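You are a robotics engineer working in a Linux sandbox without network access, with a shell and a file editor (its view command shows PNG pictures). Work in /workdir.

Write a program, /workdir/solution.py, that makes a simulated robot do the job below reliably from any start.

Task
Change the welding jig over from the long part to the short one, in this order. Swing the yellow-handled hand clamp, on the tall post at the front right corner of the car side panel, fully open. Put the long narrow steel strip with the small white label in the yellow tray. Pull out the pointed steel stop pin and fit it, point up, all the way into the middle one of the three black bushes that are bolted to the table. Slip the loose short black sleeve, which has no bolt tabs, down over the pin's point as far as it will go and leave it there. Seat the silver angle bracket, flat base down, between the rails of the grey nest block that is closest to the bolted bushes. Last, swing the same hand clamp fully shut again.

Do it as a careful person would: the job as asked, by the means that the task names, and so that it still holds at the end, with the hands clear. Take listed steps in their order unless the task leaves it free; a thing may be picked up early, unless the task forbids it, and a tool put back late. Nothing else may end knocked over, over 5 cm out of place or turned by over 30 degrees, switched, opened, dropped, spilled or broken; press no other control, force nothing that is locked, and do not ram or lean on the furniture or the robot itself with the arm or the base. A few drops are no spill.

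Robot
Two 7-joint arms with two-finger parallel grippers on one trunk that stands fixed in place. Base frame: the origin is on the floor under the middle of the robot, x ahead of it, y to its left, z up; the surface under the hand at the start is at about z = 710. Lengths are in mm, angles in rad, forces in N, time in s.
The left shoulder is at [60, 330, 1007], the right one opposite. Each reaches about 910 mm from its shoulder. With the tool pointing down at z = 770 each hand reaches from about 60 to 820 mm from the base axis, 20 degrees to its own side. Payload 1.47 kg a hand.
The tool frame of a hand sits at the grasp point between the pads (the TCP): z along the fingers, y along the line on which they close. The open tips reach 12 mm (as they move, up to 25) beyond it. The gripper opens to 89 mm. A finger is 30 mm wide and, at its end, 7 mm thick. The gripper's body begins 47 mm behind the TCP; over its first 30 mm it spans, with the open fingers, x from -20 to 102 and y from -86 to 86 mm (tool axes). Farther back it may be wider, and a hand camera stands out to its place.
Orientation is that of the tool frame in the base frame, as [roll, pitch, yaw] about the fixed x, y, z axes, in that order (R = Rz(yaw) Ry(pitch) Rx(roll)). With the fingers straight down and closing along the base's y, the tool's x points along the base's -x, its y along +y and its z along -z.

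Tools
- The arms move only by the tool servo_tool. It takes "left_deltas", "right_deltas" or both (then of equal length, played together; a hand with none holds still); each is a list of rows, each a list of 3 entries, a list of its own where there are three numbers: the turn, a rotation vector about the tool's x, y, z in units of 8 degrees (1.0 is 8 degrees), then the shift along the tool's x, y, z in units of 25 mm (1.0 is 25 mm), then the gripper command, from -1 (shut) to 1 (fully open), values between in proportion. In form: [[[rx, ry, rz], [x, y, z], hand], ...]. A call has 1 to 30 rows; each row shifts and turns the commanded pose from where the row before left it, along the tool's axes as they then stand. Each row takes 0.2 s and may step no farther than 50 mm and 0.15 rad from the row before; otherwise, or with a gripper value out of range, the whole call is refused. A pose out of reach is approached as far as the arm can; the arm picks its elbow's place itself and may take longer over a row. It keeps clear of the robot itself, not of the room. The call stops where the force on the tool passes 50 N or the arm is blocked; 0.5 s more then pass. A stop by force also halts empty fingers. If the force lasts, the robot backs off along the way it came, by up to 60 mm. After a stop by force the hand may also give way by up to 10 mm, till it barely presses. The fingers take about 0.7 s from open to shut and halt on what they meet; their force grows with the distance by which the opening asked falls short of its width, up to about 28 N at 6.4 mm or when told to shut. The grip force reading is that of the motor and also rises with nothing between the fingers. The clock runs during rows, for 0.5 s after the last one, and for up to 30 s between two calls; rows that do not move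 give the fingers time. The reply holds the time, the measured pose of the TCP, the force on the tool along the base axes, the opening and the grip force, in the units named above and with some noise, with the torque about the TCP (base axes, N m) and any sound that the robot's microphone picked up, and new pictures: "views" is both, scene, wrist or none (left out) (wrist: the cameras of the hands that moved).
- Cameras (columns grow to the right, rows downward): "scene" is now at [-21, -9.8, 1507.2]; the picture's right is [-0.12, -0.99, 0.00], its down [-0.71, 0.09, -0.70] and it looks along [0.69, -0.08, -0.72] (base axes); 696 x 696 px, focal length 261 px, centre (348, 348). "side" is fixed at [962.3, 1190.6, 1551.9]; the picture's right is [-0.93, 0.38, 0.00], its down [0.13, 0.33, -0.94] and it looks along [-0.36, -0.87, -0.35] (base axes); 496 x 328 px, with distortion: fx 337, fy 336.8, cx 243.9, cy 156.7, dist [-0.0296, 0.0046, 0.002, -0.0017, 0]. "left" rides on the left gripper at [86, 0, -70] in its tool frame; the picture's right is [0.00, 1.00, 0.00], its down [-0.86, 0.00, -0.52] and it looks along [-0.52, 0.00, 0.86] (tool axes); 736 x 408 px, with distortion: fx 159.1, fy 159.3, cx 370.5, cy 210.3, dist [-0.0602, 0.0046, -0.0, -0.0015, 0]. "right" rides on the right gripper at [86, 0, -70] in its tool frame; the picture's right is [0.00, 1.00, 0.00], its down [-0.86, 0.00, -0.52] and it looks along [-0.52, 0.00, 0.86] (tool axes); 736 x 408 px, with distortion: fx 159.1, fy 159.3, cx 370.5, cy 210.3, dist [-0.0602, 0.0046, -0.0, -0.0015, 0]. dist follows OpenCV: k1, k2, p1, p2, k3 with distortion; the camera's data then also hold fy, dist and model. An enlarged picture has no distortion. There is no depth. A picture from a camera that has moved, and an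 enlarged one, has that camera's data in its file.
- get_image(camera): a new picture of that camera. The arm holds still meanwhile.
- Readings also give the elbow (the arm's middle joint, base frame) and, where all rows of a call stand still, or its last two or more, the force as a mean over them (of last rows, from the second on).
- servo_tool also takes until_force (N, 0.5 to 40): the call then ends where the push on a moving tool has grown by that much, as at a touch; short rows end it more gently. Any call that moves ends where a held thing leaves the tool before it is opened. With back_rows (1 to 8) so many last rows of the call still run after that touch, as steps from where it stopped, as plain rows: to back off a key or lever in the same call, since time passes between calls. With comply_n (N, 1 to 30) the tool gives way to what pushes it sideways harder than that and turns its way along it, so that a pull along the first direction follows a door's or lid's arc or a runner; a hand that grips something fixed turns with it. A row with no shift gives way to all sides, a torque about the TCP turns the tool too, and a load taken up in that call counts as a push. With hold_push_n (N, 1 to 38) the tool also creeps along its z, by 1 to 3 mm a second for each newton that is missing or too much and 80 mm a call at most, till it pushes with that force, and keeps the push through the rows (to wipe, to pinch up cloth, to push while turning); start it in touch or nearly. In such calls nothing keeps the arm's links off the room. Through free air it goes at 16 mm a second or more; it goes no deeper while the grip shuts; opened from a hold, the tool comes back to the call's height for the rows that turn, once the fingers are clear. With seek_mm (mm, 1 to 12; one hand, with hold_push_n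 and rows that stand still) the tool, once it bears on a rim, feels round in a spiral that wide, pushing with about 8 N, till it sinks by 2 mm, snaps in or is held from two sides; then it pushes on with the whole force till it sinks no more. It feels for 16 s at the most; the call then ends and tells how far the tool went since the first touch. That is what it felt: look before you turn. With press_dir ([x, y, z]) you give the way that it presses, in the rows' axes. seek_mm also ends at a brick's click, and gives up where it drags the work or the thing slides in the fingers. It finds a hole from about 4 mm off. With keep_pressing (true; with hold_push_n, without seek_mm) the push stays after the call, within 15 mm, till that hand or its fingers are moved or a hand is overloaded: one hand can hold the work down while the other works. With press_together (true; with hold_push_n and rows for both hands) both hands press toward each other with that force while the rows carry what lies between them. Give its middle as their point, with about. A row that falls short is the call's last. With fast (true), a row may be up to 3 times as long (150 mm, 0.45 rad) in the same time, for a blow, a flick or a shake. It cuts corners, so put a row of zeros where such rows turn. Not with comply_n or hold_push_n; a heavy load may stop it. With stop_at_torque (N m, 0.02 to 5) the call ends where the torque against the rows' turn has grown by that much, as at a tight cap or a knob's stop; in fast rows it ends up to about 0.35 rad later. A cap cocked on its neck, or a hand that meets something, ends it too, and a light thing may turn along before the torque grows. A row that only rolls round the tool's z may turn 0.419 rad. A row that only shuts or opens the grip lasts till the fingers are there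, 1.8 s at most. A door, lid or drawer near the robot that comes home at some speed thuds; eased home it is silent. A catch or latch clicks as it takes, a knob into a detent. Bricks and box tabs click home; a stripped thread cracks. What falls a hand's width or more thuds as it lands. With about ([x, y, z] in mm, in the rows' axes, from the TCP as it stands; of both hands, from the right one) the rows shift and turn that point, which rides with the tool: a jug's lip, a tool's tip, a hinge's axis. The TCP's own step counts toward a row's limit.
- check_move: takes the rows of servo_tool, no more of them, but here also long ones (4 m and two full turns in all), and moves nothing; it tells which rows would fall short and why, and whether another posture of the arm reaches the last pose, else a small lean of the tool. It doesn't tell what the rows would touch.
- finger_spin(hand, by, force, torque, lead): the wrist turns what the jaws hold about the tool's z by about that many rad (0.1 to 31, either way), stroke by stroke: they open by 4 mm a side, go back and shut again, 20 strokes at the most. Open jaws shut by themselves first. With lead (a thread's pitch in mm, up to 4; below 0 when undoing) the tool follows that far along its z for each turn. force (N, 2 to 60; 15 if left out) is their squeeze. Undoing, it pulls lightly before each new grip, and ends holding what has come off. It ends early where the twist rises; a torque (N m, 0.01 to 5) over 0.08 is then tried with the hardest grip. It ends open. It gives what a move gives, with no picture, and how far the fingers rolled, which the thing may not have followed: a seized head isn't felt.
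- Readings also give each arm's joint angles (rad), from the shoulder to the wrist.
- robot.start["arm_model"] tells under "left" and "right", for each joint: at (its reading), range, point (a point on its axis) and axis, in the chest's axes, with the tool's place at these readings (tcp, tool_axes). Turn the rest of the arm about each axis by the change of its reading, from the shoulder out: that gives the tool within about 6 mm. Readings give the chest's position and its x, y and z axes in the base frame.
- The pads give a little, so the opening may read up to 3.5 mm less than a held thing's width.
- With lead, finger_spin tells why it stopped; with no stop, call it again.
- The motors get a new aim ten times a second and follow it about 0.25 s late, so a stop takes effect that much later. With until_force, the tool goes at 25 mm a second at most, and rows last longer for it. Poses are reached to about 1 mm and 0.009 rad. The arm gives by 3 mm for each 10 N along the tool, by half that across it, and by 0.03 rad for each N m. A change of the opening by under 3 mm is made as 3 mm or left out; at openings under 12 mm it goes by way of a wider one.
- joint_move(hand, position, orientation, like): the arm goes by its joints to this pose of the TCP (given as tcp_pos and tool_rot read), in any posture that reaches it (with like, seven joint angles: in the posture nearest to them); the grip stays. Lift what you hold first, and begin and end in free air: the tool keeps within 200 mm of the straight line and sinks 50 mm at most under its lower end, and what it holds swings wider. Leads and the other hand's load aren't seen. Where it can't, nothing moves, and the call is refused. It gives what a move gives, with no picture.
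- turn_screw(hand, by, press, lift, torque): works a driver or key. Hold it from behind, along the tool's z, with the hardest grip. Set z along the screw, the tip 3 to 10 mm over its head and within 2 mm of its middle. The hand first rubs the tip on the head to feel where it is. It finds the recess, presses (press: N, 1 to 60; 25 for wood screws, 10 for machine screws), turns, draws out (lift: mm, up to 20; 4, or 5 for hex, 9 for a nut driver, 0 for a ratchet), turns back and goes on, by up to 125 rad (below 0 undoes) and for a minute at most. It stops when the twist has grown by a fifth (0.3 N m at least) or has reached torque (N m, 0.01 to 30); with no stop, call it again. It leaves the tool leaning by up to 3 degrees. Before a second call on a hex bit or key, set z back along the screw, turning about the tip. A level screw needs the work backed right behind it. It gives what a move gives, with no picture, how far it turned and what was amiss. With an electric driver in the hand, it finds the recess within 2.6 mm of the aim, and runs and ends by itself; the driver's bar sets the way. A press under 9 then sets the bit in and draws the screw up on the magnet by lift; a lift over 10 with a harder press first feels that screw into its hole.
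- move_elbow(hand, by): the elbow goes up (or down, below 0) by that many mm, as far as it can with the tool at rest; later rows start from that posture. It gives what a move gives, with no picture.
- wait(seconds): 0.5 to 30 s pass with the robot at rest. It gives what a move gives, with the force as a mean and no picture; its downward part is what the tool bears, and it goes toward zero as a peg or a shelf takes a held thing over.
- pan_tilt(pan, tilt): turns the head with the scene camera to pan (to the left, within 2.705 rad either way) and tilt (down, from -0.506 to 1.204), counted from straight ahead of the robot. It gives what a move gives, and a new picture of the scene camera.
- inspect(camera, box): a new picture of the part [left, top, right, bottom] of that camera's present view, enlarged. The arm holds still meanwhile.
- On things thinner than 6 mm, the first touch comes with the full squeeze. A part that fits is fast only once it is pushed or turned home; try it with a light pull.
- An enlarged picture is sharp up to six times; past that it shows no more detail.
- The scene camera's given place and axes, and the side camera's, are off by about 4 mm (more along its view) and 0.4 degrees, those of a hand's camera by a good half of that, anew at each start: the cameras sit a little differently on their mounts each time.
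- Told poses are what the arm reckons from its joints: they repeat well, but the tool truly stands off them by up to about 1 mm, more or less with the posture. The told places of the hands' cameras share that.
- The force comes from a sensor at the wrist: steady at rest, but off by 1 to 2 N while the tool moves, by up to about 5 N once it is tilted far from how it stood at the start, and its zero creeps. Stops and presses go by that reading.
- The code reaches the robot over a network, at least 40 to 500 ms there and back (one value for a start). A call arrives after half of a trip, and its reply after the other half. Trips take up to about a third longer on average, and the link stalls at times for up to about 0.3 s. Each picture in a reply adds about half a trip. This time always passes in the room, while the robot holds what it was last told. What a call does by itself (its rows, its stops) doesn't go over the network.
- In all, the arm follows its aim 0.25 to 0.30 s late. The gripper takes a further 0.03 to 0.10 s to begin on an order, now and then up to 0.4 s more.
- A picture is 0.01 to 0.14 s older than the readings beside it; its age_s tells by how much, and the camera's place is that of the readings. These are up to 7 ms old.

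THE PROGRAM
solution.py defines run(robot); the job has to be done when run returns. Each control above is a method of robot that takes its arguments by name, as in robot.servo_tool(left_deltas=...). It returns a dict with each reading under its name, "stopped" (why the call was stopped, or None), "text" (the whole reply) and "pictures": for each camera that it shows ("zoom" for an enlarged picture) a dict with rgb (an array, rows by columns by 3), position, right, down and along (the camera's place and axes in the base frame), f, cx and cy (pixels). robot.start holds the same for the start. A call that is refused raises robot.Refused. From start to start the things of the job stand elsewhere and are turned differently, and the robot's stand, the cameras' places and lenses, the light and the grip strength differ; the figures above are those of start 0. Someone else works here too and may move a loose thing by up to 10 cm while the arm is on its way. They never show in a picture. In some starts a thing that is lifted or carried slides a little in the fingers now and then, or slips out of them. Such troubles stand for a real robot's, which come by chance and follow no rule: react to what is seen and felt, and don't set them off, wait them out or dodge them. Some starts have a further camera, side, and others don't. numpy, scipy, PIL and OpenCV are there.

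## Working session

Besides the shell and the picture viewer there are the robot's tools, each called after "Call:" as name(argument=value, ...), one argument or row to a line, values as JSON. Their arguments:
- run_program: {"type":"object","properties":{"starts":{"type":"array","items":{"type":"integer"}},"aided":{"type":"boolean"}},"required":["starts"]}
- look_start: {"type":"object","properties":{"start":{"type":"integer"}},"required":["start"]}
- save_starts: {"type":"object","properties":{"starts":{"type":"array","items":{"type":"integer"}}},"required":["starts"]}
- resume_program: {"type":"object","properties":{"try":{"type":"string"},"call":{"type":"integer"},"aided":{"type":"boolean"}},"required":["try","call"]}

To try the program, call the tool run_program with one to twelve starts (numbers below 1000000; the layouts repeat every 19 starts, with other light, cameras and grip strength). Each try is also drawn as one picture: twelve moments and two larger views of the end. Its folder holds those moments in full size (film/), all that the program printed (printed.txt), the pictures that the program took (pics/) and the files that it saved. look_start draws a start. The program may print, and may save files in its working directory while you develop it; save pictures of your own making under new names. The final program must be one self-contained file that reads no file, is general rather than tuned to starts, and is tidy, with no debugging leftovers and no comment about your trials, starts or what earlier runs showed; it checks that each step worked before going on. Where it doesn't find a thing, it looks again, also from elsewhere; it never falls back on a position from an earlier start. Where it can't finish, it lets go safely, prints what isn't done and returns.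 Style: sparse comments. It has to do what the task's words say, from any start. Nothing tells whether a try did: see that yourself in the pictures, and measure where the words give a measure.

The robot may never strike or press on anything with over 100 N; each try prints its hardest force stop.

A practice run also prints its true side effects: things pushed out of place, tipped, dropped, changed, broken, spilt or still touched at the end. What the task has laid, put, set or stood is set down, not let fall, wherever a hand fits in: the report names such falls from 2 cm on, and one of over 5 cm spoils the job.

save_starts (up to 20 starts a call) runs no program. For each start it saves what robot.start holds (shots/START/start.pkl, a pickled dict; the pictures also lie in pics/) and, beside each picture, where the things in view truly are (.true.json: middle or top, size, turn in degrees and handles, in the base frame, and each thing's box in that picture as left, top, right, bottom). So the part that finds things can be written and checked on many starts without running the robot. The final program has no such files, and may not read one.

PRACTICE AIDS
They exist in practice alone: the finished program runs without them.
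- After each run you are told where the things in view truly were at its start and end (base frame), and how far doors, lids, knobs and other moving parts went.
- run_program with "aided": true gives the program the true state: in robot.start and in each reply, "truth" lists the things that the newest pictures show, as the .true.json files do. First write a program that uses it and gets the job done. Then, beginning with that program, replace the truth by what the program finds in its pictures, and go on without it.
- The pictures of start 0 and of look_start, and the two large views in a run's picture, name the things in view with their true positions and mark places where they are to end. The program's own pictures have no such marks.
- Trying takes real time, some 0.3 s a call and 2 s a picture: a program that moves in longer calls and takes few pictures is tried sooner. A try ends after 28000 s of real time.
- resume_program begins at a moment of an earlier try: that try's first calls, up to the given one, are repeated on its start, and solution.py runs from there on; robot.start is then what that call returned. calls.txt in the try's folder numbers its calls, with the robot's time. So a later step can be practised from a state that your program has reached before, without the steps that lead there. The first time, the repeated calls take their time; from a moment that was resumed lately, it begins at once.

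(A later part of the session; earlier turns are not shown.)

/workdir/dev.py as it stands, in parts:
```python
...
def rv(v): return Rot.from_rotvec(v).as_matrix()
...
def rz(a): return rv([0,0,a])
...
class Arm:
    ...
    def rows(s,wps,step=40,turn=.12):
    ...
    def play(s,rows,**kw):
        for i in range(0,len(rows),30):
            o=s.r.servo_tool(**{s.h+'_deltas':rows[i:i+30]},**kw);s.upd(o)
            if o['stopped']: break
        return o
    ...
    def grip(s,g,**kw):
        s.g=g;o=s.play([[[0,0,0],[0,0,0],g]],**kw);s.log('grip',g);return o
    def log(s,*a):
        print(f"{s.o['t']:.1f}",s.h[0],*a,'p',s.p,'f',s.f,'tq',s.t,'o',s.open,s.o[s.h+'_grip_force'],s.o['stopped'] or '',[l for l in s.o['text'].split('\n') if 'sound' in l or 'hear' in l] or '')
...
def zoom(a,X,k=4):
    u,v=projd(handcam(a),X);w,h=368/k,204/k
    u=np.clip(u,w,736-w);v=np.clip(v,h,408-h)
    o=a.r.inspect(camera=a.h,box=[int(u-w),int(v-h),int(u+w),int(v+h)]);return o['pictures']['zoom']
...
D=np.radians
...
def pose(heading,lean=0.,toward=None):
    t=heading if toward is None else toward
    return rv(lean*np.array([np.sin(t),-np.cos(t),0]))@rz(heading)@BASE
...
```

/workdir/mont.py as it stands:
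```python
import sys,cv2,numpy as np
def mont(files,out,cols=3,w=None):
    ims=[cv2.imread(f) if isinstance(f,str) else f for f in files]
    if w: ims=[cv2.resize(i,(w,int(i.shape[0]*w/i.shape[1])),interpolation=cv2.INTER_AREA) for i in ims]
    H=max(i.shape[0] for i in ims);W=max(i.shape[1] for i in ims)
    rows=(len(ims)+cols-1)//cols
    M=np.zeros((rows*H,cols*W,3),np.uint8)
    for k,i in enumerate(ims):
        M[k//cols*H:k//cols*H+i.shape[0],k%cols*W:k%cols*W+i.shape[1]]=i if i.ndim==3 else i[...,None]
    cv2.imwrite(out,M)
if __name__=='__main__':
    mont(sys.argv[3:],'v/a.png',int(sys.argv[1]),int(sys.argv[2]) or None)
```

```bash
cd /workdir; cut -c1-200 runs/004_start0/printed.txt | grep -v "^left\|^chest\|^head" | tr -s ' '
```

```text
5.8 r mv [0.4 0.3 0.9] [-0.09 0. 0.11] p [ 449.6 -450.3 799.1] f [-0.3 0.8 -0.1] tq [-0.12 -0.03 0.01] o 88.7 0.1 
7.7 r wait p [ 449.7 -450.2 799.5] f [-0.6 0.4 -0.1] tq [-0.05 -0.1 0.01] o 88.7 0.2 
9.6 r wait p [ 449.7 -450.2 799.5] f [-0.3 0.2 0. ] tq [-0.03 -0.05 0.01] o 88.7 0.1 
10.8 r zero p [ 449.7 -450.2 799.5] f [-0.1 0.5 0.1] tq [-0.07 -0.01 0.01] o 88.7 0.2 
11.8 r zero p [ 449.7 -450.2 799.5] f [-0.4 0.4 -0.4] tq [-0.06 -0.05 0.01] o 88.7 0.0 
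13.0 r x+.3 p [ 449.7 -450.2 799.5] f [-0.2 0.5 -0.1] tq [-0.08 -0.03 0. ] o 88.7 0.1 
14.1 r x+.3 p [ 450.7 -450.1 799.7] f [-0.3 0.1 0.1] tq [-0.01 -0.04 0. ] o 88.7 0.1 
15.2 r x+.3 p [ 450.6 -450.1 799.7] f [-0.1 0.2 -0.2] tq [-0.03 -0.03 0. ] o 88.7 0.0 
16.4 r x+.3 p [ 450.6 -450.1 799.7] f [-0.1 0.1 -0.1] tq [-0.02 -0.03 0.01] o 88.7 0.1 
17.5 r grip 1 p [ 450.6 -450.1 799.7] f [-0.2 0. 0.1] tq [ 0. -0.04 0. ] o 88.7 0.1 
18.8 r mv [-0.2 0.2 0.4] [ 0.32 -0.34 0.06] p [ 450.2 -450.2 744.6] f [-0.2 0.2 -0.1] tq [-0.02 -0.03 0.01] o 88.7 0.1 
22.3 r mv [ -0.3 0.2 -17.2] [-0.09 -0.11 0.11] p [ 450.3 -450.2 722.2] f [-0.3 0.6 0.9] tq [-0.06 -0.03 0. ] o 88.7 0.0 stopped in row 14 (right hand): the force on the tool changed by as much
23.4 r mv [-0.1 -0.5 0.2] [-0.09 0.29 0.11] p [ 450.1 -449.5 744.8] f [ 0.1 -0.1 0.5] tq [0.02 0.01 0. ] o 88.7 0.1 
25.4 r grip 0.3 p [ 450.4 -449.5 744.7] f [0. 0.4 0.3] tq [-0.06 0. -0.01] o 58.0 0.1 
28.1 r mv [ -0.6 0.2 -26.6] [-0.09 0.23 0.11] p [ 450.6 -450.2 731.6] f [0. 0.3 0.5] tq [-0.06 -0.06 0.01] o 58.0 0.0 stopped in row 9 (right hand): the force on the tool changed by as much as 
29.2 r mv [0.6 0. 0.2] [-0.09 -0.29 -0.52] p [ 449.4 -450. 744.8] f [ 0. 0. -0.3] tq [0.01 0. 0. ] o 58.0 0.0 
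31.0 r grip 0 p [ 449.5 -450.1 744.6] f [ 0. 0.3 -0.2] tq [-0.04 -0.01 0. ] o 44.1 0.2 
33.4 r mv [ 0.7 0.4 -28.7] [-0.09 0.11 -0. ] p [ 449.3 -450.4 733.7] f [0.1 0.4 0.3] tq [-0.06 0.01 0.01] o 44.1 0.0 stopped in row 8 (right hand): the force on the tool changed by as much as 
34.6 r mv [-0.2 -1.2 -0.3] [ 0.32 -0.29 -0.12] p [ 450.2 -448.8 745.3] f [ 0.3 0. -0.2] tq [ 0.01 0.02 -0.01] o 44.1 0.0 
36.3 r grip -0.4 p [ 449.5 -449.5 744.7] f [-0.2 0.1 -0.1] tq [-0.01 -0.04 0. ] o 26.7 0.0 
38.5 r mv [ -0.4 -0.1 -30.3] [-0.09 0.11 -0.11] p [ 450.4 -449.9 735.3] f [-0.2 0.2 0.7] tq [-0.03 -0.03 -0.01] o 26.7 0.1 stopped in row 7 (right hand): the force on the tool changed by as much 
39.7 r mv [ 1.2 -0.6 0.6] [-0.21 0.11 -0.11] p [ 448.8 -449.4 744.4] f [ 0. 0.4 -0.6] tq [-0.05 0.01 0.01] o 26.7 0.1 
41.5 r grip -0.65 p [ 449.7 -449.7 744.6] f [ 0. 0.3 -0.2] tq [-0.05 0. 0. ] o 15.9 0.1 
43.7 r mv [ 0.1 -0.6 -30.3] [ 0.03 -0.11 -0. ] p [ 449.9 -449.4 735.3] f [0.2 0.1 0.2] tq [-0.02 0.01 0.01] o 15.9 0.0 stopped in row 7 (right hand): the force on the tool changed by as much as 
44.8 r mv [1. 0.2 1.1] [ 0.03 -0.11 -0. ] p [ 449. -450.2 743.9] f [0.2 0.2 0. ] tq [-0.04 0.02 0.01] o 15.9 0.0 
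46.5 r grip -1 p [ 449.5 -450.4 745. ] f [-0.1 0.1 -0.3] tq [-0.01 -0.01 0.01] o 0.0 23.4 
49.0 r mv [ 0.5 0.2 -29.5] [0.02 0. 0. ] p [ 449.5 -450.2 734.5] f [0.2 0.2 0. ] tq [-0.05 0.02 0.01] o 0.0 22.0 stopped in row 8 (right hand): the force on the tool changed by as much as was
50.0 r mv [0. 0.2 0.9] [0.02 0. 0. ] p [ 450. -450.2 744.1] f [-0.1 0.2 -0.4] tq [-0.03 -0.02 0.01] o 0.0 22.7 
52.2 r grip 1 p [ 450.2 -449.6 745.2] f [ 0.3 -0.1 -0.3] tq [0.01 0.04 0.01] o 88.7 0.2 
55.0 r mv [0.6 0.3 0.8] [0.02 0. 0. ] p [ 449.4 -400.3 1099.2] f [-0.4 0.5 0. ] tq [-0.06 -0.07 0. ] o 88.7 0.1 
59.2 r mv [-0.4 -0.7 0.1] [0.07 0.07 0.16] p [ 520.4 -299.3 1299.9] f [ 0. 0.4 -0.4] tq [ 0.03 -0.03 -0.04] o 88.7 0.0 
[ 0.91 -0.85 -0.73 2.19 0.39 0.56 -0.96]
63.9 r mv [ 0.45 -0.28 -0.04] [-0.28 0.01 -0.35] p [ 619.9 -81.8 1328.3] f [0.2 0.6 0.4] tq [ 0. 0.05 -0.08] o 88.7 0.1 
[-0.97 -0.54 1.17 1.98 0.05 -0.08 0.44]
67.4 r mv [ 0.76 0.71 -0.37] [0.47 0.15 0.09] p [ 748.6 -71.5 1317.3] f [-0.1 0.6 0. ] tq [ 0. -0.01 -0.08] o 88.7 0.0 
69.6 r grip -1 p [ 748.9 -71. 1316.8] f [0.4 0.8 0.5] tq [-0.07 0.01 0.21] o 27.3 28.2 
70.9 r go [-7.74 -0.42 2.12] [ 0.29 -0.74 0.28] p [ 744.6 -71.5 1318.5] f [22.6 5.3 2.2] tq [-0.03 0.23 -0.1 ] o 27.3 28.0 
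5 [-1.82 -0.59 1.86 1.56 0.04 -0.16 0.52] [151.8, -172.9, 1243.2] tang -21.78494305270578 rad 7.6469646780042755
72.4 r go [ 5.38 0.63 -0.7 ] [-0.03 0.49 -0.19] p [ 718.7 -73.7 1323.9] f [ 7.2 1.9 -0.1] tq [-0.08 -0.01 -0.19] o 27.3 28.3 
10 [-1.69 -0.65 1.71 1.69 0.1 -0.32 0.54] [133.0, -155.0, 1236.1] tang -7.268730541425717 rad 1.0334772661091125
73.5 r go [0.73 0.16 0.06] [ 0.01 -0.21 -0.13] p [ 710.4 -74.4 1324.6] f [ 3.4 1.3 -0.8] tq [-0.15 0.22 -0.06] o 27.3 28.0 
15 [-1.67 -0.71 1.67 1.73 0.16 -0.42 0.56] [131.1, -141.2, 1225.3] tang -3.5489646701589543 rad -0.5619846430384827
74.8 r go [-0.5 0.09 0.07] [-0.03 -0. -0.02] p [ 698.6 -75.5 1324.9] f [5.6 1.3 0.2] tq [-0.14 0.2 -0.18] o 27.3 28.0 
20 [-1.66 -0.8 1.63 1.78 0.25 -0.53 0.58] [130.0, -124.3, 1210.0] tang -5.696801546722139 rad 0.08808570287100495
76.1 r go [-0.61 -0.18 0.25] [-0.02 0.21 0.16] p [ 685.7 -76.4 1323.9] f [ 5.8 0.9 -0.9] tq [-0.07 0.12 -0.09] o 27.3 27.7 
25 [-1.65 -0.88 1.6 1.82 0.34 -0.63 0.59] [130.1, -108.1, 1192.9] tang -5.7280430187724845 rad -1.519497180730133
77.5 r go [ 0.1 -0.04 -0.02] [-0.03 0.02 0.21] p [ 672.1 -77.7 1322.2] f [ 7. 1.3 -0.8] tq [-0.33 -0.1 0.1 ] o 27.3 28.3 
30 [-1.65 -0.95 1.58 1.85 0.43 -0.71 0.6 ] [129.9, -95.9, 1177.0] tang -6.801048317038349 rad -2.1524885823094055
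78.8 r go [ 0.14 -0.08 0. ] [ 0.04 -0.21 -0.01] p [ 659.4 -78.8 1319.1] f [ 6.7 2.7 -0.5] tq [-0.07 -0.02 -0.22] o 27.3 27.9 
35 [-1.66 -1.02 1.58 1.87 0.52 -0.8 0.61] [133.9, -86.0, 1161.0] tang -6.504421037565982 rad -2.4021212887562444
80.2 r go [ 0.59 -0.19 0.13] [ 0.03 -0. -0.01] p [ 646.6 -79.8 1314.8] f [6.1 1.4 0.2] tq [-0.37 0.13 -0.14] o 27.3 27.6 
40 [-1.67 -1.09 1.59 1.88 0.62 -0.88 0.6 ] [139.1, -77.0, 1142.0] tang -5.856538491495663 rad -2.0483971276243915
81.5 r go [-0.05 -0.27 -0.12] [ 0.11 -0.07 -0.09] p [ 635.3 -80.8 1309.8] f [4.1 1.8 0.3] tq [-0.1 0.2 -0.25] o 27.3 27.7 
45 [-1.7 -1.15 1.6 1.87 0.73 -0.95 0.6 ] [146.0, -70.0, 1124.1] tang -3.943462919963027 rad -1.6006975497357459
82.8 r go [-0.4 -0.39 -0.28] [0.02 0.08 0.23] p [ 624.2 -81.7 1303.7] f [5.9 1.8 0.3] tq [-0.24 0.02 -0.14] o 27.3 27.8 
50 [-1.73 -1.22 1.61 1.85 0.84 -1.02 0.58] [155.0, -66.0, 1106.1] tang -5.323852292136177 rad -2.8646492209503744
84.1 r go [-0.15 -0.27 -0.13] [0.01 0.24 0.06] p [ 613.1 -82.8 1296.3] f [6.2 2.7 1.3] tq [-0.15 -0.04 -0.33] o 27.3 28.0 
55 [-1.76 -1.28 1.63 1.82 0.95 -1.09 0.56] [165.1, -64.2, 1089.1] tang -5.950015134671515 rad -2.7344795490903113
85.4 r go [-0.23 -0.29 -0.4 ] [ 0.08 -0.06 -0.09] p [ 603. -83.7 1288.4] f [7.4 4.1 0.8] tq [-0.21 -0.13 -0.27] o 27.3 28.1 
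60 [-1.79 -1.32 1.65 1.78 1.04 -1.16 0.55] [174.0, -64.0, 1074.0] tang -6.355352531415371 rad -4.489078867983917
86.8 r go [ 0.33 -0.34 0.28] [-0.02 -0.02 0.09] p [ 593. -84.5 1278.7] f [7.4 3.5 0.8] tq [-0.21 -0.09 -0.14] o 27.3 28.1 
65 [-1.83 -1.37 1.67 1.72 1.14 -1.23 0.51] [186.0, -65.1, 1060.1] tang -5.9029300564981755 rad -4.986565907822736
88.2 r go [ 0.32 -0.21 -0.04] [-0.12 -0.11 0.25] p [ 584.4 -85.4 1269.2] f [4.9 4.3 0.9] tq [-0.2 0.17 -0.58] o 27.3 27.8 
70 [-1.88 -1.41 1.68 1.65 1.23 -1.3 0.48] [198.0, -68.9, 1047.0] tang -4.0059806781871545 rad -3.5378565366461787
89.3 r go [ 0.17 -0.44 -0.08] [-0.13 -0.01 0.08] p [ 579.8 -85.6 1263. ] f [4.9 5.5 0.6] tq [-0.09 0.16 -0.55] o 27.3 27.5 
73 [-1.91 -1.44 1.69 1.6 1.28 -1.34 0.45] [207.0, -73.0, 1040.0] tang -3.6355082092486217 rad -4.006825289031251
90.4 r go [ 0.29 -0.41 0.22] [ 0.15 -0.1 -0.2 ] p [ 576.7 -85.9 1258.4] f [2.8 5.4 0.7] tq [-0.12 0.22 -0.31] o 27.3 28.0 
75 [-1.93 -1.46 1.69 1.58 1.3 -1.37 0.45] [211.8, -76.0, 1035.0] tang -2.405647966567927 rad -2.331786189465096
91.5 r go [-2.14 -0.56 -3.57] [ 0.02 -0.51 -0.03] p [ 576.3 -86. 1257.8] f [11.4 7.9 8.8] tq [-0.11 0.37 -0.46] o 27.3 28.2 
77 [-1.95 -1.5 1.66 1.53 1.36 -1.36 0.44] [218.0, -77.9, 1023.9] tang -13.84333784955588 rad -5.601292930599064
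92.5 r go [-1.02 -0.4 -5.37] [ 0.16 -0.2 -0.08] p [ 572.5 -86.4 1255.1] f [18.6 9.2 19.1] tq [-0.19 0.39 -0.36] o 27.5 27.8 
79 [-1.98 -1.54 1.63 1.49 1.42 -1.37 0.43] [224.1, -81.8, 1014.0] tang -26.201065474480835 rad -7.268722595030743
t: 92.5
right_tcp_pos: [572.5, -86.4, 1255.1]
right_tool_rot: [0.0, -0.283, -3.051]
right_wrist_force: [18.6, 9.2, 19.1]
right_ft_torque: [-0.19, 0.39, -0.36]
right_opening: 27.5
right_grip_force: 27.8
right_joint angles: [-1.977, -1.536, 1.627, 1.492, 1.417, -1.367, 0.428]
right_elbow: [224.1, -81.8, 1014.0]
right joints allow a turn about the tool's z of: [2.618, -3.491]
96.4 r grip 1 p [ 572.4 -86.6 1255. ] f [-0.1 0.1 0.4] tq [ 0.02 0.02 -0.01] o 88.7 0.0 
97.7 r go [3.31 2.99 8.71] None p [ 549.9 -91.4 1179. ] f [-0.2 -0.2 0.2] tq [-0.03 0.04 0. ] o 88.7 0.1 
```

```bash
cd /workdir; P=runs/004_start0/pics; ls $P/*.png | xargs -n1 basename | tr '\n' ' '; python3 mont.py 3 620 $(ls $P/*.png | tail -12 | grep -v scene) $(ls $P/*zoom.png | sed -n 5p)
```

```text
000_left.png 000_right.png 000_scene.png 000_side.png 018_zoom.png 023_zoom.png 028_zoom.png 033_zoom.png 038_zoom.png 043_zoom.png 048_right.png 049_zoom.png 051_right.png 053_zoom.png 055_right.png 080_scene.png 081_right.png 082_zoom.png 085_right.png 087_zoom.png 
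```

View /workdir/v/a.png

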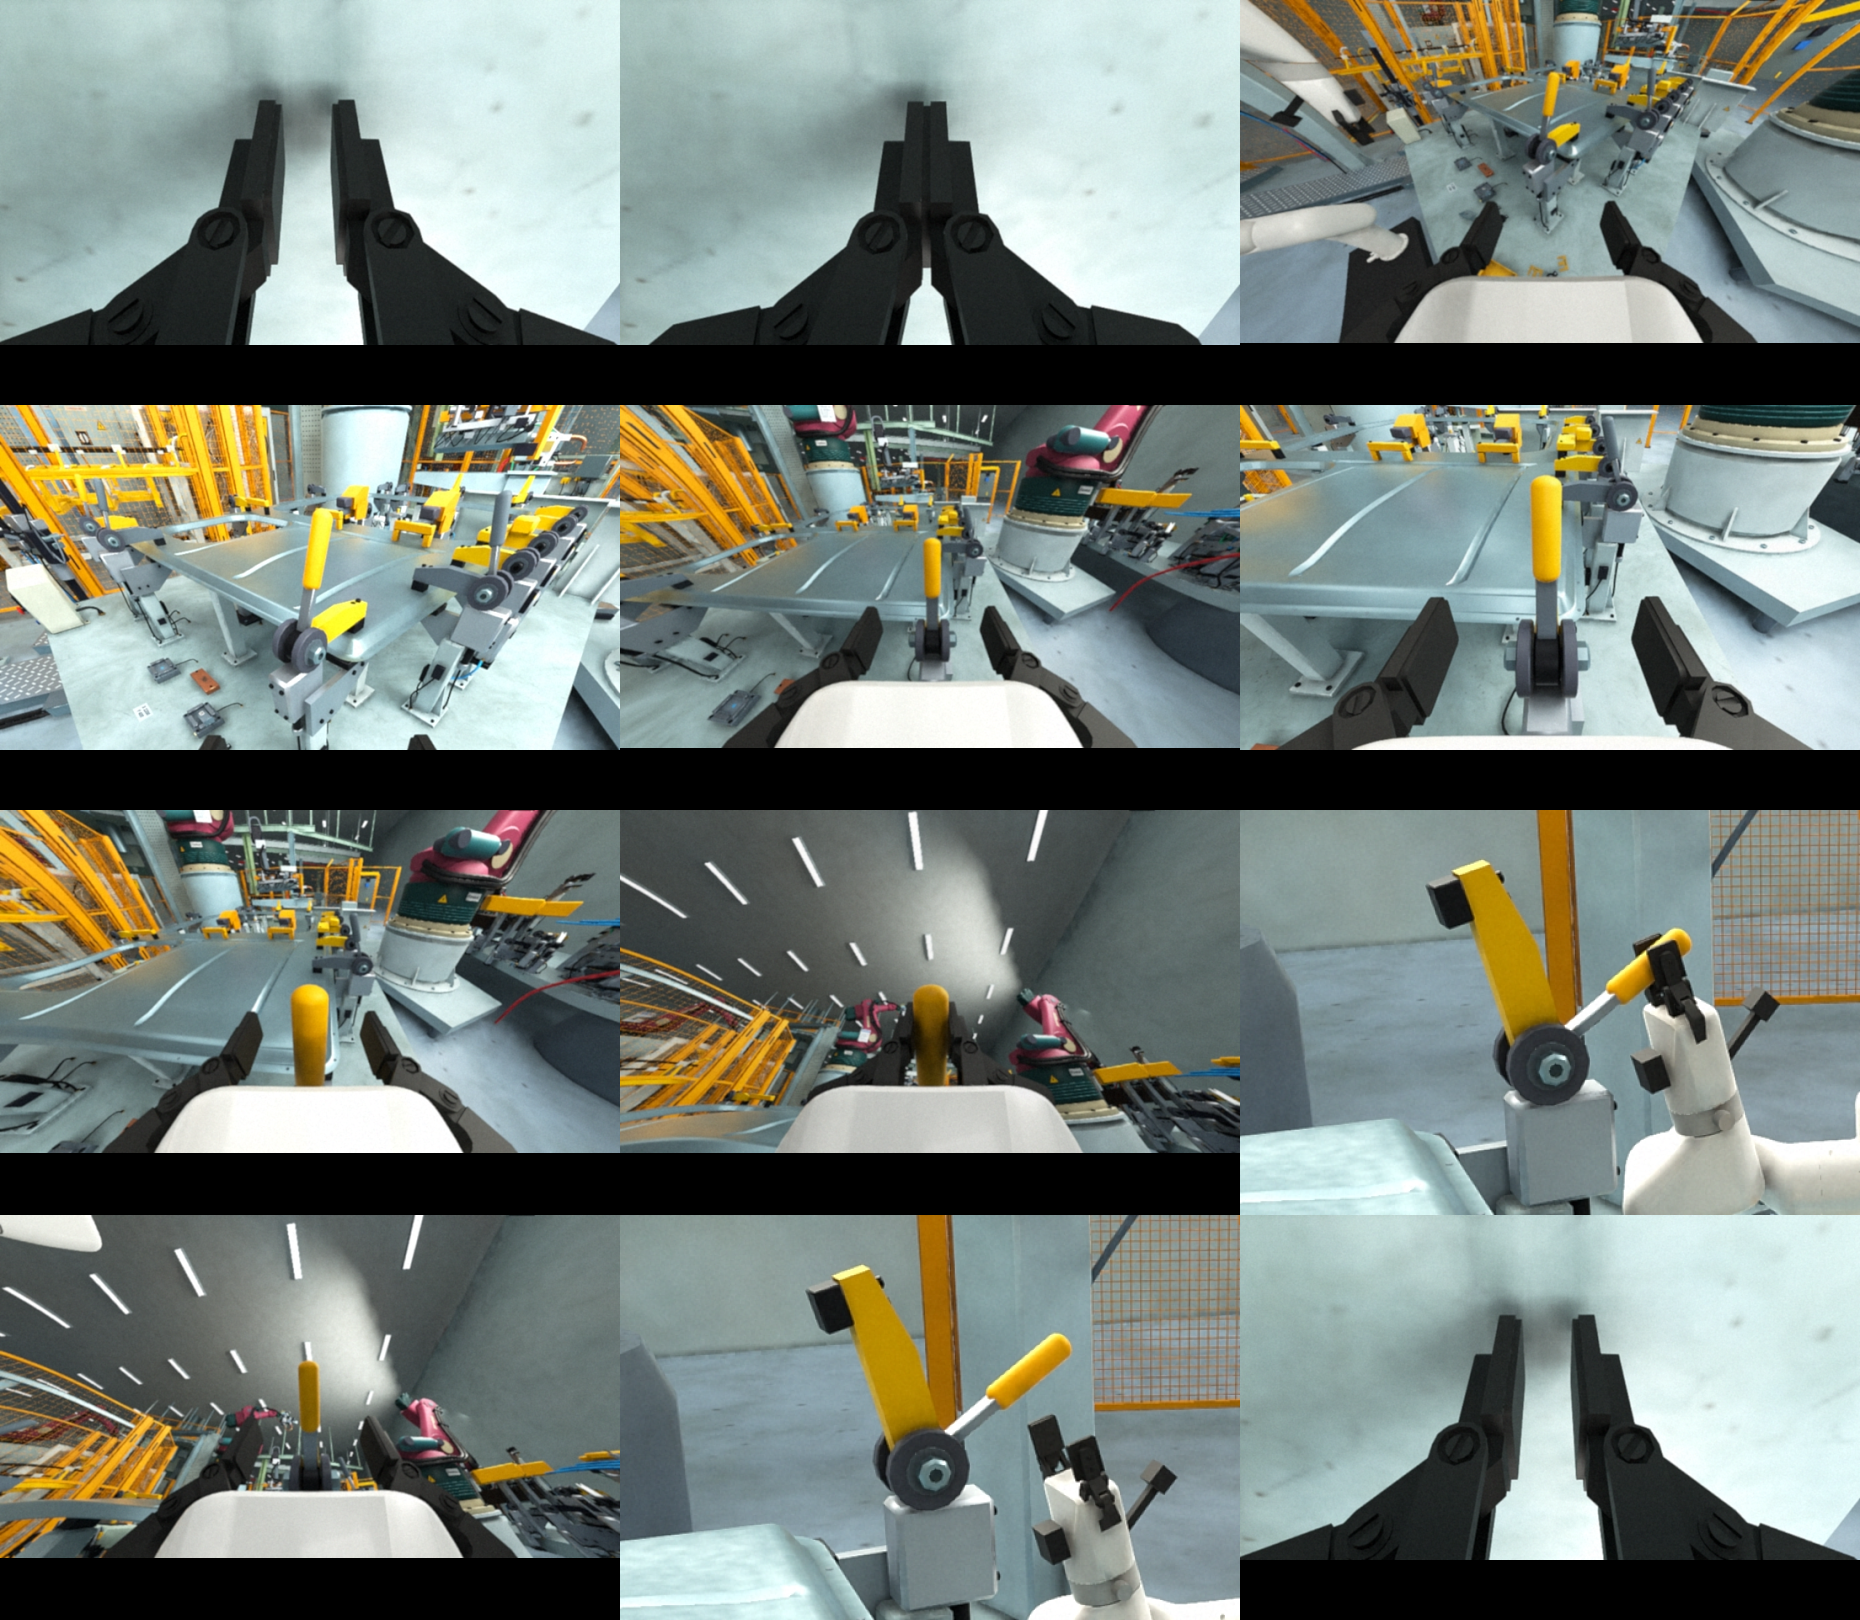

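```bash
cd /workdir; cat >> dev.py <<'EOF'
def settle(a,p,R,tol=.35,n=4):
    p=np.array(p,float)
    for k in range(n):
        if np.linalg.norm(a.p-p)<tol: break
        a.play(a.rows([(p,R)])+[[[0,0,0],[0,0,0],a.g]])
    a.log('settle',k,p-a.p,np.degrees(Rot.from_matrix(R@a.R.T).as_rotvec()))
def gv(w): return w/88.7*2-1
def tr(o,n):
    for t in o.get('truth',[]):
        if t['name']==n: return {k:v for k,v in t.items() if k not in('box','name')}
EOF
cat > solution.py <<'EOF'
import sys; sys.path.insert(0,'/workdir')
from dev import *
def run(robot):
    L=Arm(robot,'left');R=Arm(robot,'right')
    T={t['name']:t for t in robot.start['truth']}
    up=np.array([0,0,1.])
    def tell(n): print('   TRUE',tr(robot.get_image(camera='scene'),n))
    # strip
    c=np.array(T['test coupon']['centre']);S=rz(D(-90))@rv([0,-D(10),0])
    G=S@rz(D(90))@pose(0,D(10));tip=c+S@[48.5,0,-12+2+2+3]
    g=tip-25*G[:,2]
    L.move([450,330,950],pose(0));L.g=gv(30)
    L.move(g-G[:,2]*45,G);zoom(L,c,3)
    L.move(g,G,step=10,until_force=6);zoom(L,c,2)
    L.grip(-1);zoom(L,c,2)
    L.move(g+up*30,step=10);zoom(L,c+up*30,2);tell('test coupon')
    t=np.array(T['pin tray']['centre']);h=np.arctan2(t[1]-330,t[0]-60)
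    Q=pose(h,D(10));S2=Q@G.T@S;c2=np.r_[t[:2],712+12];p=c2+S2@S.T@(g-c)
    R.move([350,-550,1000],pose(0))
    L.move([p[0],p[1],820],Q);print(L.q,L.o['left_elbow']);robot.get_image(camera='left')
    L.move(p+up*15);L.move(p-up*10,step=2,until_force=4);L.grip(gv(25));L.move(L.p+up*70);robot.get_image(camera='left');tell('test coupon')
    L.move([400,400,900],pose(0))
    # pin
    P=np.array(T['locating pin']['centre']);B=np.array(T['middle pin bush']['top'])
    G=pose(D(6),D(12));g=np.r_[P[:2],751]-25*G[:,2]
    R.g=gv(40);R.move(g+up*55,G);zoom(R,P+up*5,4)
    R.move(g,G,step=10,until_force=6);settle(R,g,G);zoom(R,P-up*10,4)
    R.grip(-1);zoom(R,P-up*10,4)
    for k in (3,10,20,30,45):
        R.move(g+up*k,G,step=5)
    zoom(R,P+up*15,4);tell('locating pin')
    Q=pose(D(42),D(12));p=np.r_[B[:2],751]-25*Q[:,2]
    R.move([p[0]-60,-80,p[2]+55],pose(D(25),D(12)))
    R.move(p+up*40,Q);settle(R,p+up*40,Q);print(R.q,R.o['right_elbow']);zoom(R,B+up*45,4);tell('locating pin')
    for dx,dy in [(1,0),(0,1.5),(2,0),(-2.5,0),(0,0)]:
        q=p+[dx,dy,0];R.move(q+up*34,Q,step=5);settle(R,q+up*34,Q)
        R.move(q+up*(20 if dx or dy else -5),Q,step=2,until_force=8)
    zoom(R,B+up*35,4)
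    R.grip(gv(40));R.move(R.p+up*55);zoom(R,B+up*45,4);tell('locating pin')
    R.move([400,-200,900],pose(0));R.move([350,-500,950],pose(0))
    # sleeve
    s=np.array(T['spare bush']['centre']);G=pose(D(-70));g=np.r_[s[:2],710+6+25]
    L.g=gv(65);L.move(g+up*60,G);zoom(L,s,4);L.move(g,G,step=10,until_force=6);settle(L,g,G);L.grip(-1);zoom(L,s,4)
    L.move(g+up*90,step=20);zoom(L,s+up*90,4)
    Q=pose(D(-25));p=np.r_[B[:2],746+31]
    L.move(p+up*52,Q);settle(L,p+up*52,Q);zoom(L,B+up*80,3);tell('spare bush')
    L.move(p-up*6,Q,step=3,until_force=8);zoom(L,B+up*50,3)
    L.grip(gv(65));L.move(L.p+up*60);zoom(L,B+up*50,3);tell('spare bush')
    # bracket
    b=np.array(T['gusset bracket']['centre']);S=rz(D(T['gusset bracket']['yaw']))
    G=pose(D(T['gusset bracket']['yaw']));g=b+S@[0,23.5,-18+15+25]
    L.g=gv(30);L.move(g+up*100,G);L.move(g+up*45,G);zoom(L,b,3);L.move(g,G,step=10,until_force=6);settle(L,g,G);L.grip(-1);zoom(L,b,2.5)
    L.move(g+up*55,step=20);zoom(L,b+up*55,2.5);tell('gusset bracket')
    N=np.array(T['right bracket nest']['top']);Q=pose(D(90));p=N+up*18+Q@G.T@(g-b)
    L.move(p+up*25,Q);settle(L,p+up*25,Q);zoom(L,N+up*20,2.5);tell('gusset bracket')
    for dx,dy in [(1.5,0),(0,1.5),(0,-2.5),(0,0)]:
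        q=p+[dx,dy,0];L.move(q+up*15,Q,step=5);settle(L,q+up*15,Q)
        L.move(q-up*5,Q,step=2,until_force=6)
    zoom(L,N+up*10,2.5)
    L.grip(gv(30));L.move(L.p+up*60);zoom(L,N+up*10,3);tell('gusset bracket')
EOF
```

```text
(no output)
```

Call:
run_program(
  starts=[0],
  aided=true,
)

```text
start 0: the program ran to its end; ended at 195 s after 131 calls; force stops 0; side effects: none; picture: runs/005_start0/film.png
truly, at the start (base frame, mm): front right hand clamp middle [773.0, -68.0, 1195.0], turned to -0.0 degrees (shut 0.0, open 75.0); test coupon middle [555.0, 323.0, 760.0], turned -90.0 degrees; pin tray middle [324.0, -143.0, 727.0], turned -69.0 degrees; locating pin middle [530.0, -280.0, 750.0], turned -90.0 degrees; middle pin bush top [530.0, 100.0, 710.0], turned -90.0 degrees; spare bush middle [408.0, 35.0, 725.0], turned -128.0 degrees; gusset bracket middle [407.0, 262.0, 728.0], turned 117.0 degrees; right bracket nest top [550.0, 340.0, 740.0], turned -90.0 degrees
truly, at the end (base frame, mm): front right hand clamp middle [773.0, -68.0, 1195.0], turned to -0.0 degrees (shut 0.0, open 75.0); test coupon middle [324.0, -144.0, 726.0], turned -151.0 degrees; pin tray middle [324.0, -143.0, 727.0], turned -69.0 degrees; locating pin middle [530.0, 100.0, 750.0], turned -54.0 degrees; middle pin bush top [530.0, 100.0, 710.0], turned -90.0 degrees; spare bush middle [456.0, -51.0, 725.0], turned -130.0 degrees; gusset bracket middle [548.0, 339.0, 769.0], turned 90.0 degrees; right bracket nest top [550.0, 340.0, 740.0], turned -90.0 degrees; shim middle [500.0, -215.0, 711.0], turned -65.0 degrees; shim middle [610.0, -275.0, 712.0], turned -125.0 degrees
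truly, parts that move: front right hand clamp turns from 0 (shut) to 75 (open) degrees: -0 at the start, -0 to -0 on the way, -0 at the end
.1 -0.4] [ 0.17  0.21 -0.01] p [528.5 339.9 795.4] f [ 0.4  0.1 -1.4] tq [-0.02  0.09  0.  ] o 2.9 25.1  
174.8 l settle 2 [-0.2 -0.2 -0.1] [-0.4  -0.32 -0.01] p [528.2 340.2 795.1] f [ 0.2  0.  -1.3] tq [-0.02  0.03  0.  ] o 2.9 25.2  
176.8 l mv [ -0.9  -0.3 -16.4] [-0.17 -0.02 -0.01] p [528.9 340.3 791.4] f [0.1 0.3 0.5] tq [-0.07 -0.04  0.  ] o 2.9 25.6 stopped in row 6 (left hand): the force on the tool changed by as much as was asked; the commanded pose now lies on the row's line, as far along as the tool got 
178.1 l mv [ 1.  -0.2  0.7] [ 0.29 -0.21 -0.01] p [525.5 341.7 794.3] f [ 0.2 -0.1 -1.4] tq [ 0.01  0.06 -0.01] o 2.9 25.5  
179.3 l settle 1 [ 0.  -0.1 -0.2] [-0.17 -0.09  0.05] p [526.5 341.6 795.2] f [ 0.3  0.  -1.5] tq [-0.02  0.06  0.  ] o 2.9 25.0  
181.3 l mv [ -0.7   0.2 -16.1] [-0.29  0.49 -0.13] p [527.2 341.3 791.1] f [ 0.6  0.  -0.2] tq [0.02 0.03 0.  ] o 2.9 25.1 stopped in row 6 (left hand): the force on the tool changed by as much as was asked; the commanded pose now lies on the row's line, as far along as the tool got 
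182.6 l mv [0.4 0.1 0. ] [ 0.11 -0.09 -0.07] p [526.1 337.4 795. ] f [ 0.3  0.  -1.5] tq [-0.01  0.06  0.  ] o 2.9 25.1  
185.1 l settle 2 [ 0.1 -0.1 -0.3] [ 0.11 -0.21 -0.13] p [526.4 337.6 795.3] f [ 0.2  0.1 -1.4] tq [-0.02  0.04 -0.01] o 2.9 25.3  
187.1 l mv [ -0.2   0.  -16.3] [ 0.23 -0.21 -0.13] p [526.7 337.5 791.3] f [ 0.1 -0.1  0.3] tq [-0.06  0.03  0.  ] o 2.9 25.3 stopped in row 6 (left hand): the force on the tool changed by as much as was asked; the commanded pose now lies on the row's line, as far along as the tool got 
188.1 l mv [ 0.3  0.1 -0.1] [-0.29  0.26 -0.01] p [526.2 339.9 795.1] f [ 0.2  0.  -1.5] tq [-0.01  0.04  0.  ] o 2.9 25.5  
188.1 l settle 0 [ 0.3  0.1 -0.1] [-0.29  0.26 -0.01] p [526.2 339.9 795.1] f [ 0.2  0.  -1.5] tq [-0.01  0.04  0.  ] o 2.9 25.5  
190.1 l mv [ -0.3   0.4 -15.9] [-0.4   0.49 -0.07] p [526.8 339.6 790.9] f [ 0.  -0.1  0. ] tq [0.01 0.03 0.01] o 2.9 25.9 stopped in row 6 (left hand): the force on the tool changed by as much as was asked; the commanded pose now lies on the row's line, as far along as the tool got 
192.0 l grip -0.32356257046223225 p [526.2 339.9 790.9] f [0.4 0.1 0. ] tq [-0.03  0.05  0.  ] o 29.9 0.0  
193.3 l mv [ 0.1 -0.2 -0.9] [-0.    0.06 -0.  ] p [526.1 340.1 851.8] f [ 0.2 -0.1 -0.1] tq [0.01 0.04 0.  ] o 29.9 0.0  
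   TRUE {'centre': [548.0, 339.0, 769.0], 'size': [80.0, 50.0, 36.0], 'yaw': 90.0, 'tilt': 16, 'foot_top_z': [740.0, 798.0]}
```

```bash
cd /workdir; cat runs/005_start0/printed.txt | tr -s ' ' | sed 's/stopped in row.*/STOP/; s/tq \[[^]]*\]//' | cut -c1-150
```

```text
5.8 l mv [ 0.1 -0.8 -0.8] [-0.09 -0.29 0.17] p [449.9 330.8 950.8] f [ 0. -0.2 0.2]  o 88.7 0.1 
7.6 l mv [-0.66 1.14 -0.91] [-0.15 0.23 0.12] p [543.5 285.2 832.3] f [ 0.4 -0.2 0.2]  o 29.6 0.0 
10.7 l mv [ 0.36 -0.46 0.94] [ 0.35 0.25 -0.3 ] p [550.3 279.1 786.8] f [0.1 0. 0.3]  o 29.6 0.0 
12.7 l grip -1 p [550.3 279.3 787.1] f [-0.1 -0.1 0.5]  o 2.9 25.1 
14.8 l mv [-0.64 0.34 -0.96] [ 0.22 0.07 -0.02] p [551.3 278.3 818.7] f [ 0.3 0.1 -1. ]  o 2.9 24.9 
 TRUE {'centre': [556.0, 322.0, 790.0], 'size': [100.0, 32.0, 24.0], 'yaw': -90.0, 'tilt': 11, 'foot_top_z': [769.0, 812.0]}
21.8 r mv [ 0.2 -0.2 0.6] [-0.09 -0.11 0.11] p [ 349.8 -549.8 999.4] f [-0.2 0.2 -0.1]  o 88.7 0.1 
25.3 l mv [ 1.23 -1.05 2.9 ] [-0.16 0.34 -0.11] p [ 278.3 -161.8 817.1] f [ 0.6 0.3 -0.9]  o 3.2 25.2 
[ 0.57 0.41 0.6 2.11 -0.47 0.56 0.43] [175.0, 221.1, 1258.9]
27.0 l mv [ 0.13 0.95 -0.38] [ 0.11 -0.07 0.02] p [ 279.4 -163.8 759. ] f [ 0.2 0. -0.6]  o 3.2 24.9 
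29.8 l mv [ 0.73 0.65 -11.78] [-0.16 0.04 -0.02] p [ 278.8 -163.5 745.4] f [0.3 0.2 0.4]  o 2.9 24.9 STOP
31.4 l grip -0.43630214205186024 p [ 279.1 -162.5 745.5] f [0.2 0.2 0.1]  o 24.9 0.1 
32.7 l mv [ 0.7 -0.1 0.8] [ 0. -0. 0.11] p [ 278.4 -162.4 814.7] f [ 0.4 -0.4 0. ]  o 24.9 0.0 
 TRUE {'centre': [324.0, -144.0, 726.0], 'size': [100.0, 32.0, 24.0], 'yaw': -151.0, 'tilt': 0, 'foot_top_z': [714.0, 738.0]}
37.5 l mv [-1.6 0.5 0.1] [ 0.21 -0.4 -0.12] p [401.6 399.5 899.9] f [-0.1 0.2 0. ]  o 24.9 0.2 
40.4 r mv [ 0.93 -0.44 -0.05] [ 0.33 -0.16 -0.12] p [ 523.9 -280.1 830.5] f [ 0. 0.3 -0.1]  o 39.7 0.1 
44.0 r mv [-0.27 0.16 -0.45] [-0.23 0.24 -0.06] p [ 525.1 -280.7 775.9] f [0.2 0.2 0.4]  o 39.7 0.0 
49.3 r settle 3 [ 0.73 0.06 -0.15] [ 0.04 -0.02 -0.01] p [ 524.1 -280.6 775.6] f [ 0.1 0.1 -0.2]  o 39.7 0.1 
51.3 r grip -1 p [ 525.5 -280.6 775.7] f [ 0.4 -0.2 0.1]  o 18.0 27.8 
52.9 r mv [ 0.33 -0.24 0.45] [ 0.01 0.09 -0.07] p [ 524.5 -280.3 778. ] f [ 2.3 0.2 -1.7]  o 18.0 27.8 
54.1 r mv [ 0.13 -0.24 0.35] [ 0.03 -0.02 -0.01] p [ 524.7 -280.3 785.1] f [ 0.4 0.2 -1. ]  o 18.0 27.6 
55.6 r mv [ 0.03 0.36 -0.45] [ 0.03 -0.02 -0.01] p [ 524.8 -280.9 795.9] f [ 0.2 0.1 -1.7]  o 18.0 28.4 
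57.0 r mv [ 0.33 0.06 -0.45] [ 0.03 -0.02 -0.07] p [ 524.5 -280.6 805.9] f [ 0.3 0.3 -1.4]  o 18.0 27.9 
58.5 r mv [-0.17 0.16 -0.05] [ 0.03 -0.02 -0.01] p [ 525. -280.7 820.5] f [ 0.1 0.6 -0.9]  o 18.0 27.4 
 TRUE {'centre': [529.0, -280.0, 795.0], 'size': [26.0, 26.0, 80.0], 'yaw': -90.0, 'tilt': 0, 'foot_top_z': [755.0, 835.0]}
61.6 r mv [-0.66 0.2 -0.45] [-0.57 0.09 -0.03] p [466.8 -80.2 830.9] f [ 0.1 -0.3 -1.7]  o 18.0 27.7 
63.5 r mv [ 0.24 -0.48 0.95] [0.45 0.14 0.21] p [525.9 97. 814.5] f [ 0.1 0.2 -0.8]  o 18.0 28.0 
66.1 r settle 2 [-0.16 -0.08 0.05] [-0.18 0.34 0.19] p [526.3 96.6 815.4] f [ 0.2 0.3 -1. ]  o 18.0 28.1 
[ 0.73 0.58 0.02 1.76 -0.02 0.59 0.03] [212.9, -192.9, 1223.0]
 TRUE {'centre': [530.0, 100.0, 790.0], 'size': [26.0, 26.0, 80.0], 'yaw': -54.0, 'tilt': 0, 'foot_top_z': [750.0, 830.0]}
68.7 r mv [0.04 0.02 0.65] [ 0.27 -0.17 0.25] p [527.1 96.5 808.8] f [ 0.3 0. -0.7]  o 18.0 27.7 
70.0 r settle 1 [0.24 0.12 0.15] [-0.11 0.25 -0.27] p [526.9 96.4 809.3] f [-0.1 0.3 -0.9]  o 18.0 27.7 
72.2 r mv [ 0.04 -0.18 0.25] [ 0.3 -0.3 -0.28] p [527.1 96.7 795.2] f [ 0.2 0.1 -1.2]  o 18.0 28.4 
73.7 r mv [-0.26 0.52 -0.85] [-0.15 0.3 0.31] p [526.4 97.5 810.3] f [ 0.2 0.3 -1.1]  o 18.0 27.8 
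79.0 r settle 3 [ 0.04 -0.38 0.15] [-0.22 -0.31 0.32] p [526.1 98.4 809.3] f [-0.1 0.4 -1. ]  o 18.0 28.0 
81.2 r mv [-0.16 0.72 -0.15] [ 0.01 0.13 -0.21] p [526.3 97.3 795.6] f [-0.2 0.4 -1.2]  o 18.0 27.9 
82.7 r mv [ 0.04 -0.58 -0.05] [-0.08 0.04 -0.23] p [528.1 97.1 809.5] f [-0.1 0.3 -1.1]  o 18.0 28.1 
88.2 r settle 3 [-0.46 0.72 0.25] [ 0.36 0.06 -0.28] p [528.6 95.8 809.2] f [-0.2 0.3 -1. ]  o 18.0 28.0 
90.5 r mv [ 0.64 0.22 -0.65] [-0.16 0.05 -0.25] p [527.5 96.3 796.1] f [-0.4 0.3 -1. ]  o 18.0 27.8 
92.0 r mv [-0.16 -0.08 0.15] [-0.16 0.05 0.27] p [523.8 96.6 809.3] f [ 0.4 0.2 -1.5]  o 18.0 27.3 
92.0 r settle 0 [-0.16 -0.08 0.15] [-0.16 0.05 0.27] p [523.8 96.6 809.3] f [ 0.4 0.2 -1.5]  o 18.0 27.3 
94.3 r mv [-1.66 0.52 -0.65] [-0.15 0.3 0.31] p [525.3 96. 796.1] f [ 2.5 0.5 -0.8]  o 18.0 27.8 
95.8 r mv [ 1.54 -0.68 0.85] [ 0.23 -0.29 -0.17] p [524.6 97.2 808.6] f [ 0.2 0.3 -1.3]  o 18.0 27.8 
101.0 r settle 3 [-0.46 -0.38 0.15] [-0.29 -0.14 -0.18] p [526.6 96.9 809.3] f [ 0.3 0.4 -1. ]  o 18.0 28.2 
106.3 r mv [-1.06 -0.68 -4.95] [-0.07 0.21 0.42] p [527.2 97.2 775.4] f [-0.3 0. 0. ]  o 18.0 28.5 STOP
108.0 r grip -0.09808342728297637 p [527.2 97.2 775.4] f [ 0. -0.1 0.1]  o 40.0 0.0 
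109.5 r mv [ 0.5 0.1 -0.1] [-0.08 0.09 0. ] p [526.7 97.1 830.5] f [ 0. 0.5 -0.1]  o 40.0 0.1 
 TRUE {'centre': [530.0, 101.0, 750.0], 'size': [26.0, 26.0, 80.0], 'yaw': -54.0, 'tilt': 0, 'foot_top_z': [710.0, 790.0]}
113.4 r mv [-0.8 0.6 -0.5] [ 0.03 0.23 -0.23] p [ 400.8 -200.6 900.5] f [0.1 0.6 0.3]  o 40.0 0.1 
116.7 r mv [-1.1 -1.7 -1.7] [-0.03 -0.23 0.11] p [ 351.1 -498.3 951.7] f [-0.2 0.5 -0.3]  o 40.0 0.0 
119.8 l mv [1.6 0.3 1.2] [-0.29 0.11 -0.1 ] p [406.4 34.7 799.8] f [ 0.5 0.6 -0.1]  o 64.7 0.1 
123.5 l mv [-0.9 -0.3 -0.1] [ 0.18 -0.15 0.42] p [408.9 35.3 741.1] f [0.5 0. 0.1]  o 64.7 0.1 
126.1 l settle 2 [ 0.2 0. -0.1] [-0.3 -0.01 -0.1 ] p [407.8 35. 741.1] f [ 0.3 -0.1 0. ]  o 64.7 0.1 
127.7 l grip -1 p [407.6 35. 741. ] f [0.4 0. 0.1]  o 0.0 22.6 
130.1 l mv [ 1.1 0.1 -0.6] [0.05 0.02 0.11] p [406.9 34.9 831.6] f [0.5 0. 0. ]  o 0.0 22.5 
132.9 l mv [-1. 0. 0.2] [-0.07 -0.09 -0.08] p [531. 100. 828.8] f [0.4 0. 0.1]  o 0.0 22.4 
138.1 l settle 3 [ 0.3 -0.2 0.3] [ 0.41 -0. -0.02] p [529.7 100.2 828.7] f [0.2 0. 0.1]  o 0.0 22.3 
 TRUE {'centre': [456.0, -51.0, 725.0], 'size': [40.0, 40.0, 30.0], 'yaw': -130.0, 'tilt': 0, 'foot_top_z': [710.0, 740.0]}
141.7 l mv [ -0.2 0.3 -42.5] [ 0.46 0.1 -0.02] p [530.2 99.7 813.5] f [0.4 0. 0. ]  o 0.0 22.6 STOP
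144.1 l grip 0.4656144306651635 p [529.4 100.2 813.5] f [0.3 0.2 0.2]  o 65.2 0.0 
145.3 l mv [0.3 0.1 0.9] [0. 0. 0.] p [529.1 100.1 872.6] f [ 0.4 0.3 -0.2]  o 65.2 0.2 
 TRUE {'centre': [456.0, -51.0, 725.0], 'size': [40.0, 40.0, 30.0], 'yaw': -130.0, 'tilt': 0, 'foot_top_z': [710.0, 740.0]}
151.1 l mv [-0.44 -0.67 -1.2 ] [ 0.09 0.07 -0.11] p [386.5 252. 851.2] f [0.3 0.1 0. ]  o 29.9 0.0 
152.4 l mv [1.26 0.43 0.6 ] [ 0.09 -0.18 0. ] p [384.8 250.9 794.4] f [ 0.3 0. -0.2]  o 29.9 0.0 
155.5 l mv [-0.94 -0.27 -0.6 ] [ 0.04 -0.08 0. ] p [387. 251.6 750.6] f [ 0.4 -0.1 0.2]  o 29.9 0.0 
160.7 l settle 3 [-0.24 0.63 0.3 ] [0.04 0.05 0. ] p [386.3 250.7 749.7] f [0.3 0.2 0. ]  o 29.9 0.0 
162.2 l grip -1 p [386.3 250.8 749.7] f [0.2 0.3 0.3]  o 2.9 25.4 
164.1 l mv [ 0.76 -0.57 -0.2 ] [0.05 0.03 0. ] p [385.3 251.9 805.2] f [ 0.3 0.2 -1.4]  o 2.9 25.3 
 TRUE {'centre': [407.0, 264.0, 783.0], 'size': [80.0, 50.0, 36.0], 'yaw': 117.0, 'tilt': 0, 'foot_top_z': [765.0, 801.0]}
166.9 l mv [-0.9 0.6 -0.2] [0.23 0.32 0.1 ] p [527.4 339.4 805.2] f [ 0.2 -0.2 -1.4]  o 2.9 25.3 
169.7 l settle 2 [ 0.2 -0.1 -0.2] [ 0.11 -0.21 -0.01] p [526.3 340.1 805.2] f [ 0.2 0. -1.4]  o 2.9 25.5 
 TRUE {'centre': [551.0, 342.0, 784.0], 'size': [80.0, 50.0, 36.0], 'yaw': 90.0, 'tilt': 0, 'foot_top_z': [766.0, 802.0]}
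172.1 l mv [-0.5 0.1 -0.4] [ 0.17 0.21 -0.01] p [528.5 339.9 795.4] f [ 0.4 0.1 -1.4]  o 2.9 25.1 
174.8 l settle 2 [-0.2 -0.2 -0.1] [-0.4 -0.32 -0.01] p [528.2 340.2 795.1] f [ 0.2 0. -1.3]  o 2.9 25.2 
176.8 l mv [ -0.9 -0.3 -16.4] [-0.17 -0.02 -0.01] p [528.9 340.3 791.4] f [0.1 0.3 0.5]  o 2.9 25.6 STOP
178.1 l mv [ 1. -0.2 0.7] [ 0.29 -0.21 -0.01] p [525.5 341.7 794.3] f [ 0.2 -0.1 -1.4]  o 2.9 25.5 
179.3 l settle 1 [ 0. -0.1 -0.2] [-0.17 -0.09 0.05] p [526.5 341.6 795.2] f [ 0.3 0. -1.5]  o 2.9 25.0 
181.3 l mv [ -0.7 0.2 -16.1] [-0.29 0.49 -0.13] p [527.2 341.3 791.1] f [ 0.6 0. -0.2]  o 2.9 25.1 STOP
182.6 l mv [0.4 0.1 0. ] [ 0.11 -0.09 -0.07] p [526.1 337.4 795. ] f [ 0.3 0. -1.5]  o 2.9 25.1 
185.1 l settle 2 [ 0.1 -0.1 -0.3] [ 0.11 -0.21 -0.13] p [526.4 337.6 795.3] f [ 0.2 0.1 -1.4]  o 2.9 25.3 
187.1 l mv [ -0.2 0. -16.3] [ 0.23 -0.21 -0.13] p [526.7 337.5 791.3] f [ 0.1 -0.1 0.3]  o 2.9 25.3 STOP
188.1 l mv [ 0.3 0.1 -0.1] [-0.29 0.26 -0.01] p [526.2 339.9 795.1] f [ 0.2 0. -1.5]  o 2.9 25.5 
188.1 l settle 0 [ 0.3 0.1 -0.1] [-0.29 0.26 -0.01] p [526.2 339.9 795.1] f [ 0.2 0. -1.5]  o 2.9 25.5 
190.1 l mv [ -0.3 0.4 -15.9] [-0.4 0.49 -0.07] p [526.8 339.6 790.9] f [ 0. -0.1 0. ]  o 2.9 25.9 STOP
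192.0 l grip -0.32356257046223225 p [526.2 339.9 790.9] f [0.4 0.1 0. ]  o 29.9 0.0 
193.3 l mv [ 0.1 -0.2 -0.9] [-0. 0.06 -0. ] p [526.1 340.1 851.8] f [ 0.2 -0.1 -0.1]  o 29.9 0.0 
 TRUE {'centre': [548.0, 339.0, 769.0], 'size': [80.0, 50.0, 36.0], 'yaw': 90.0, 'tilt': 16, 'foot_top_z': [740.0, 798.0]}
```

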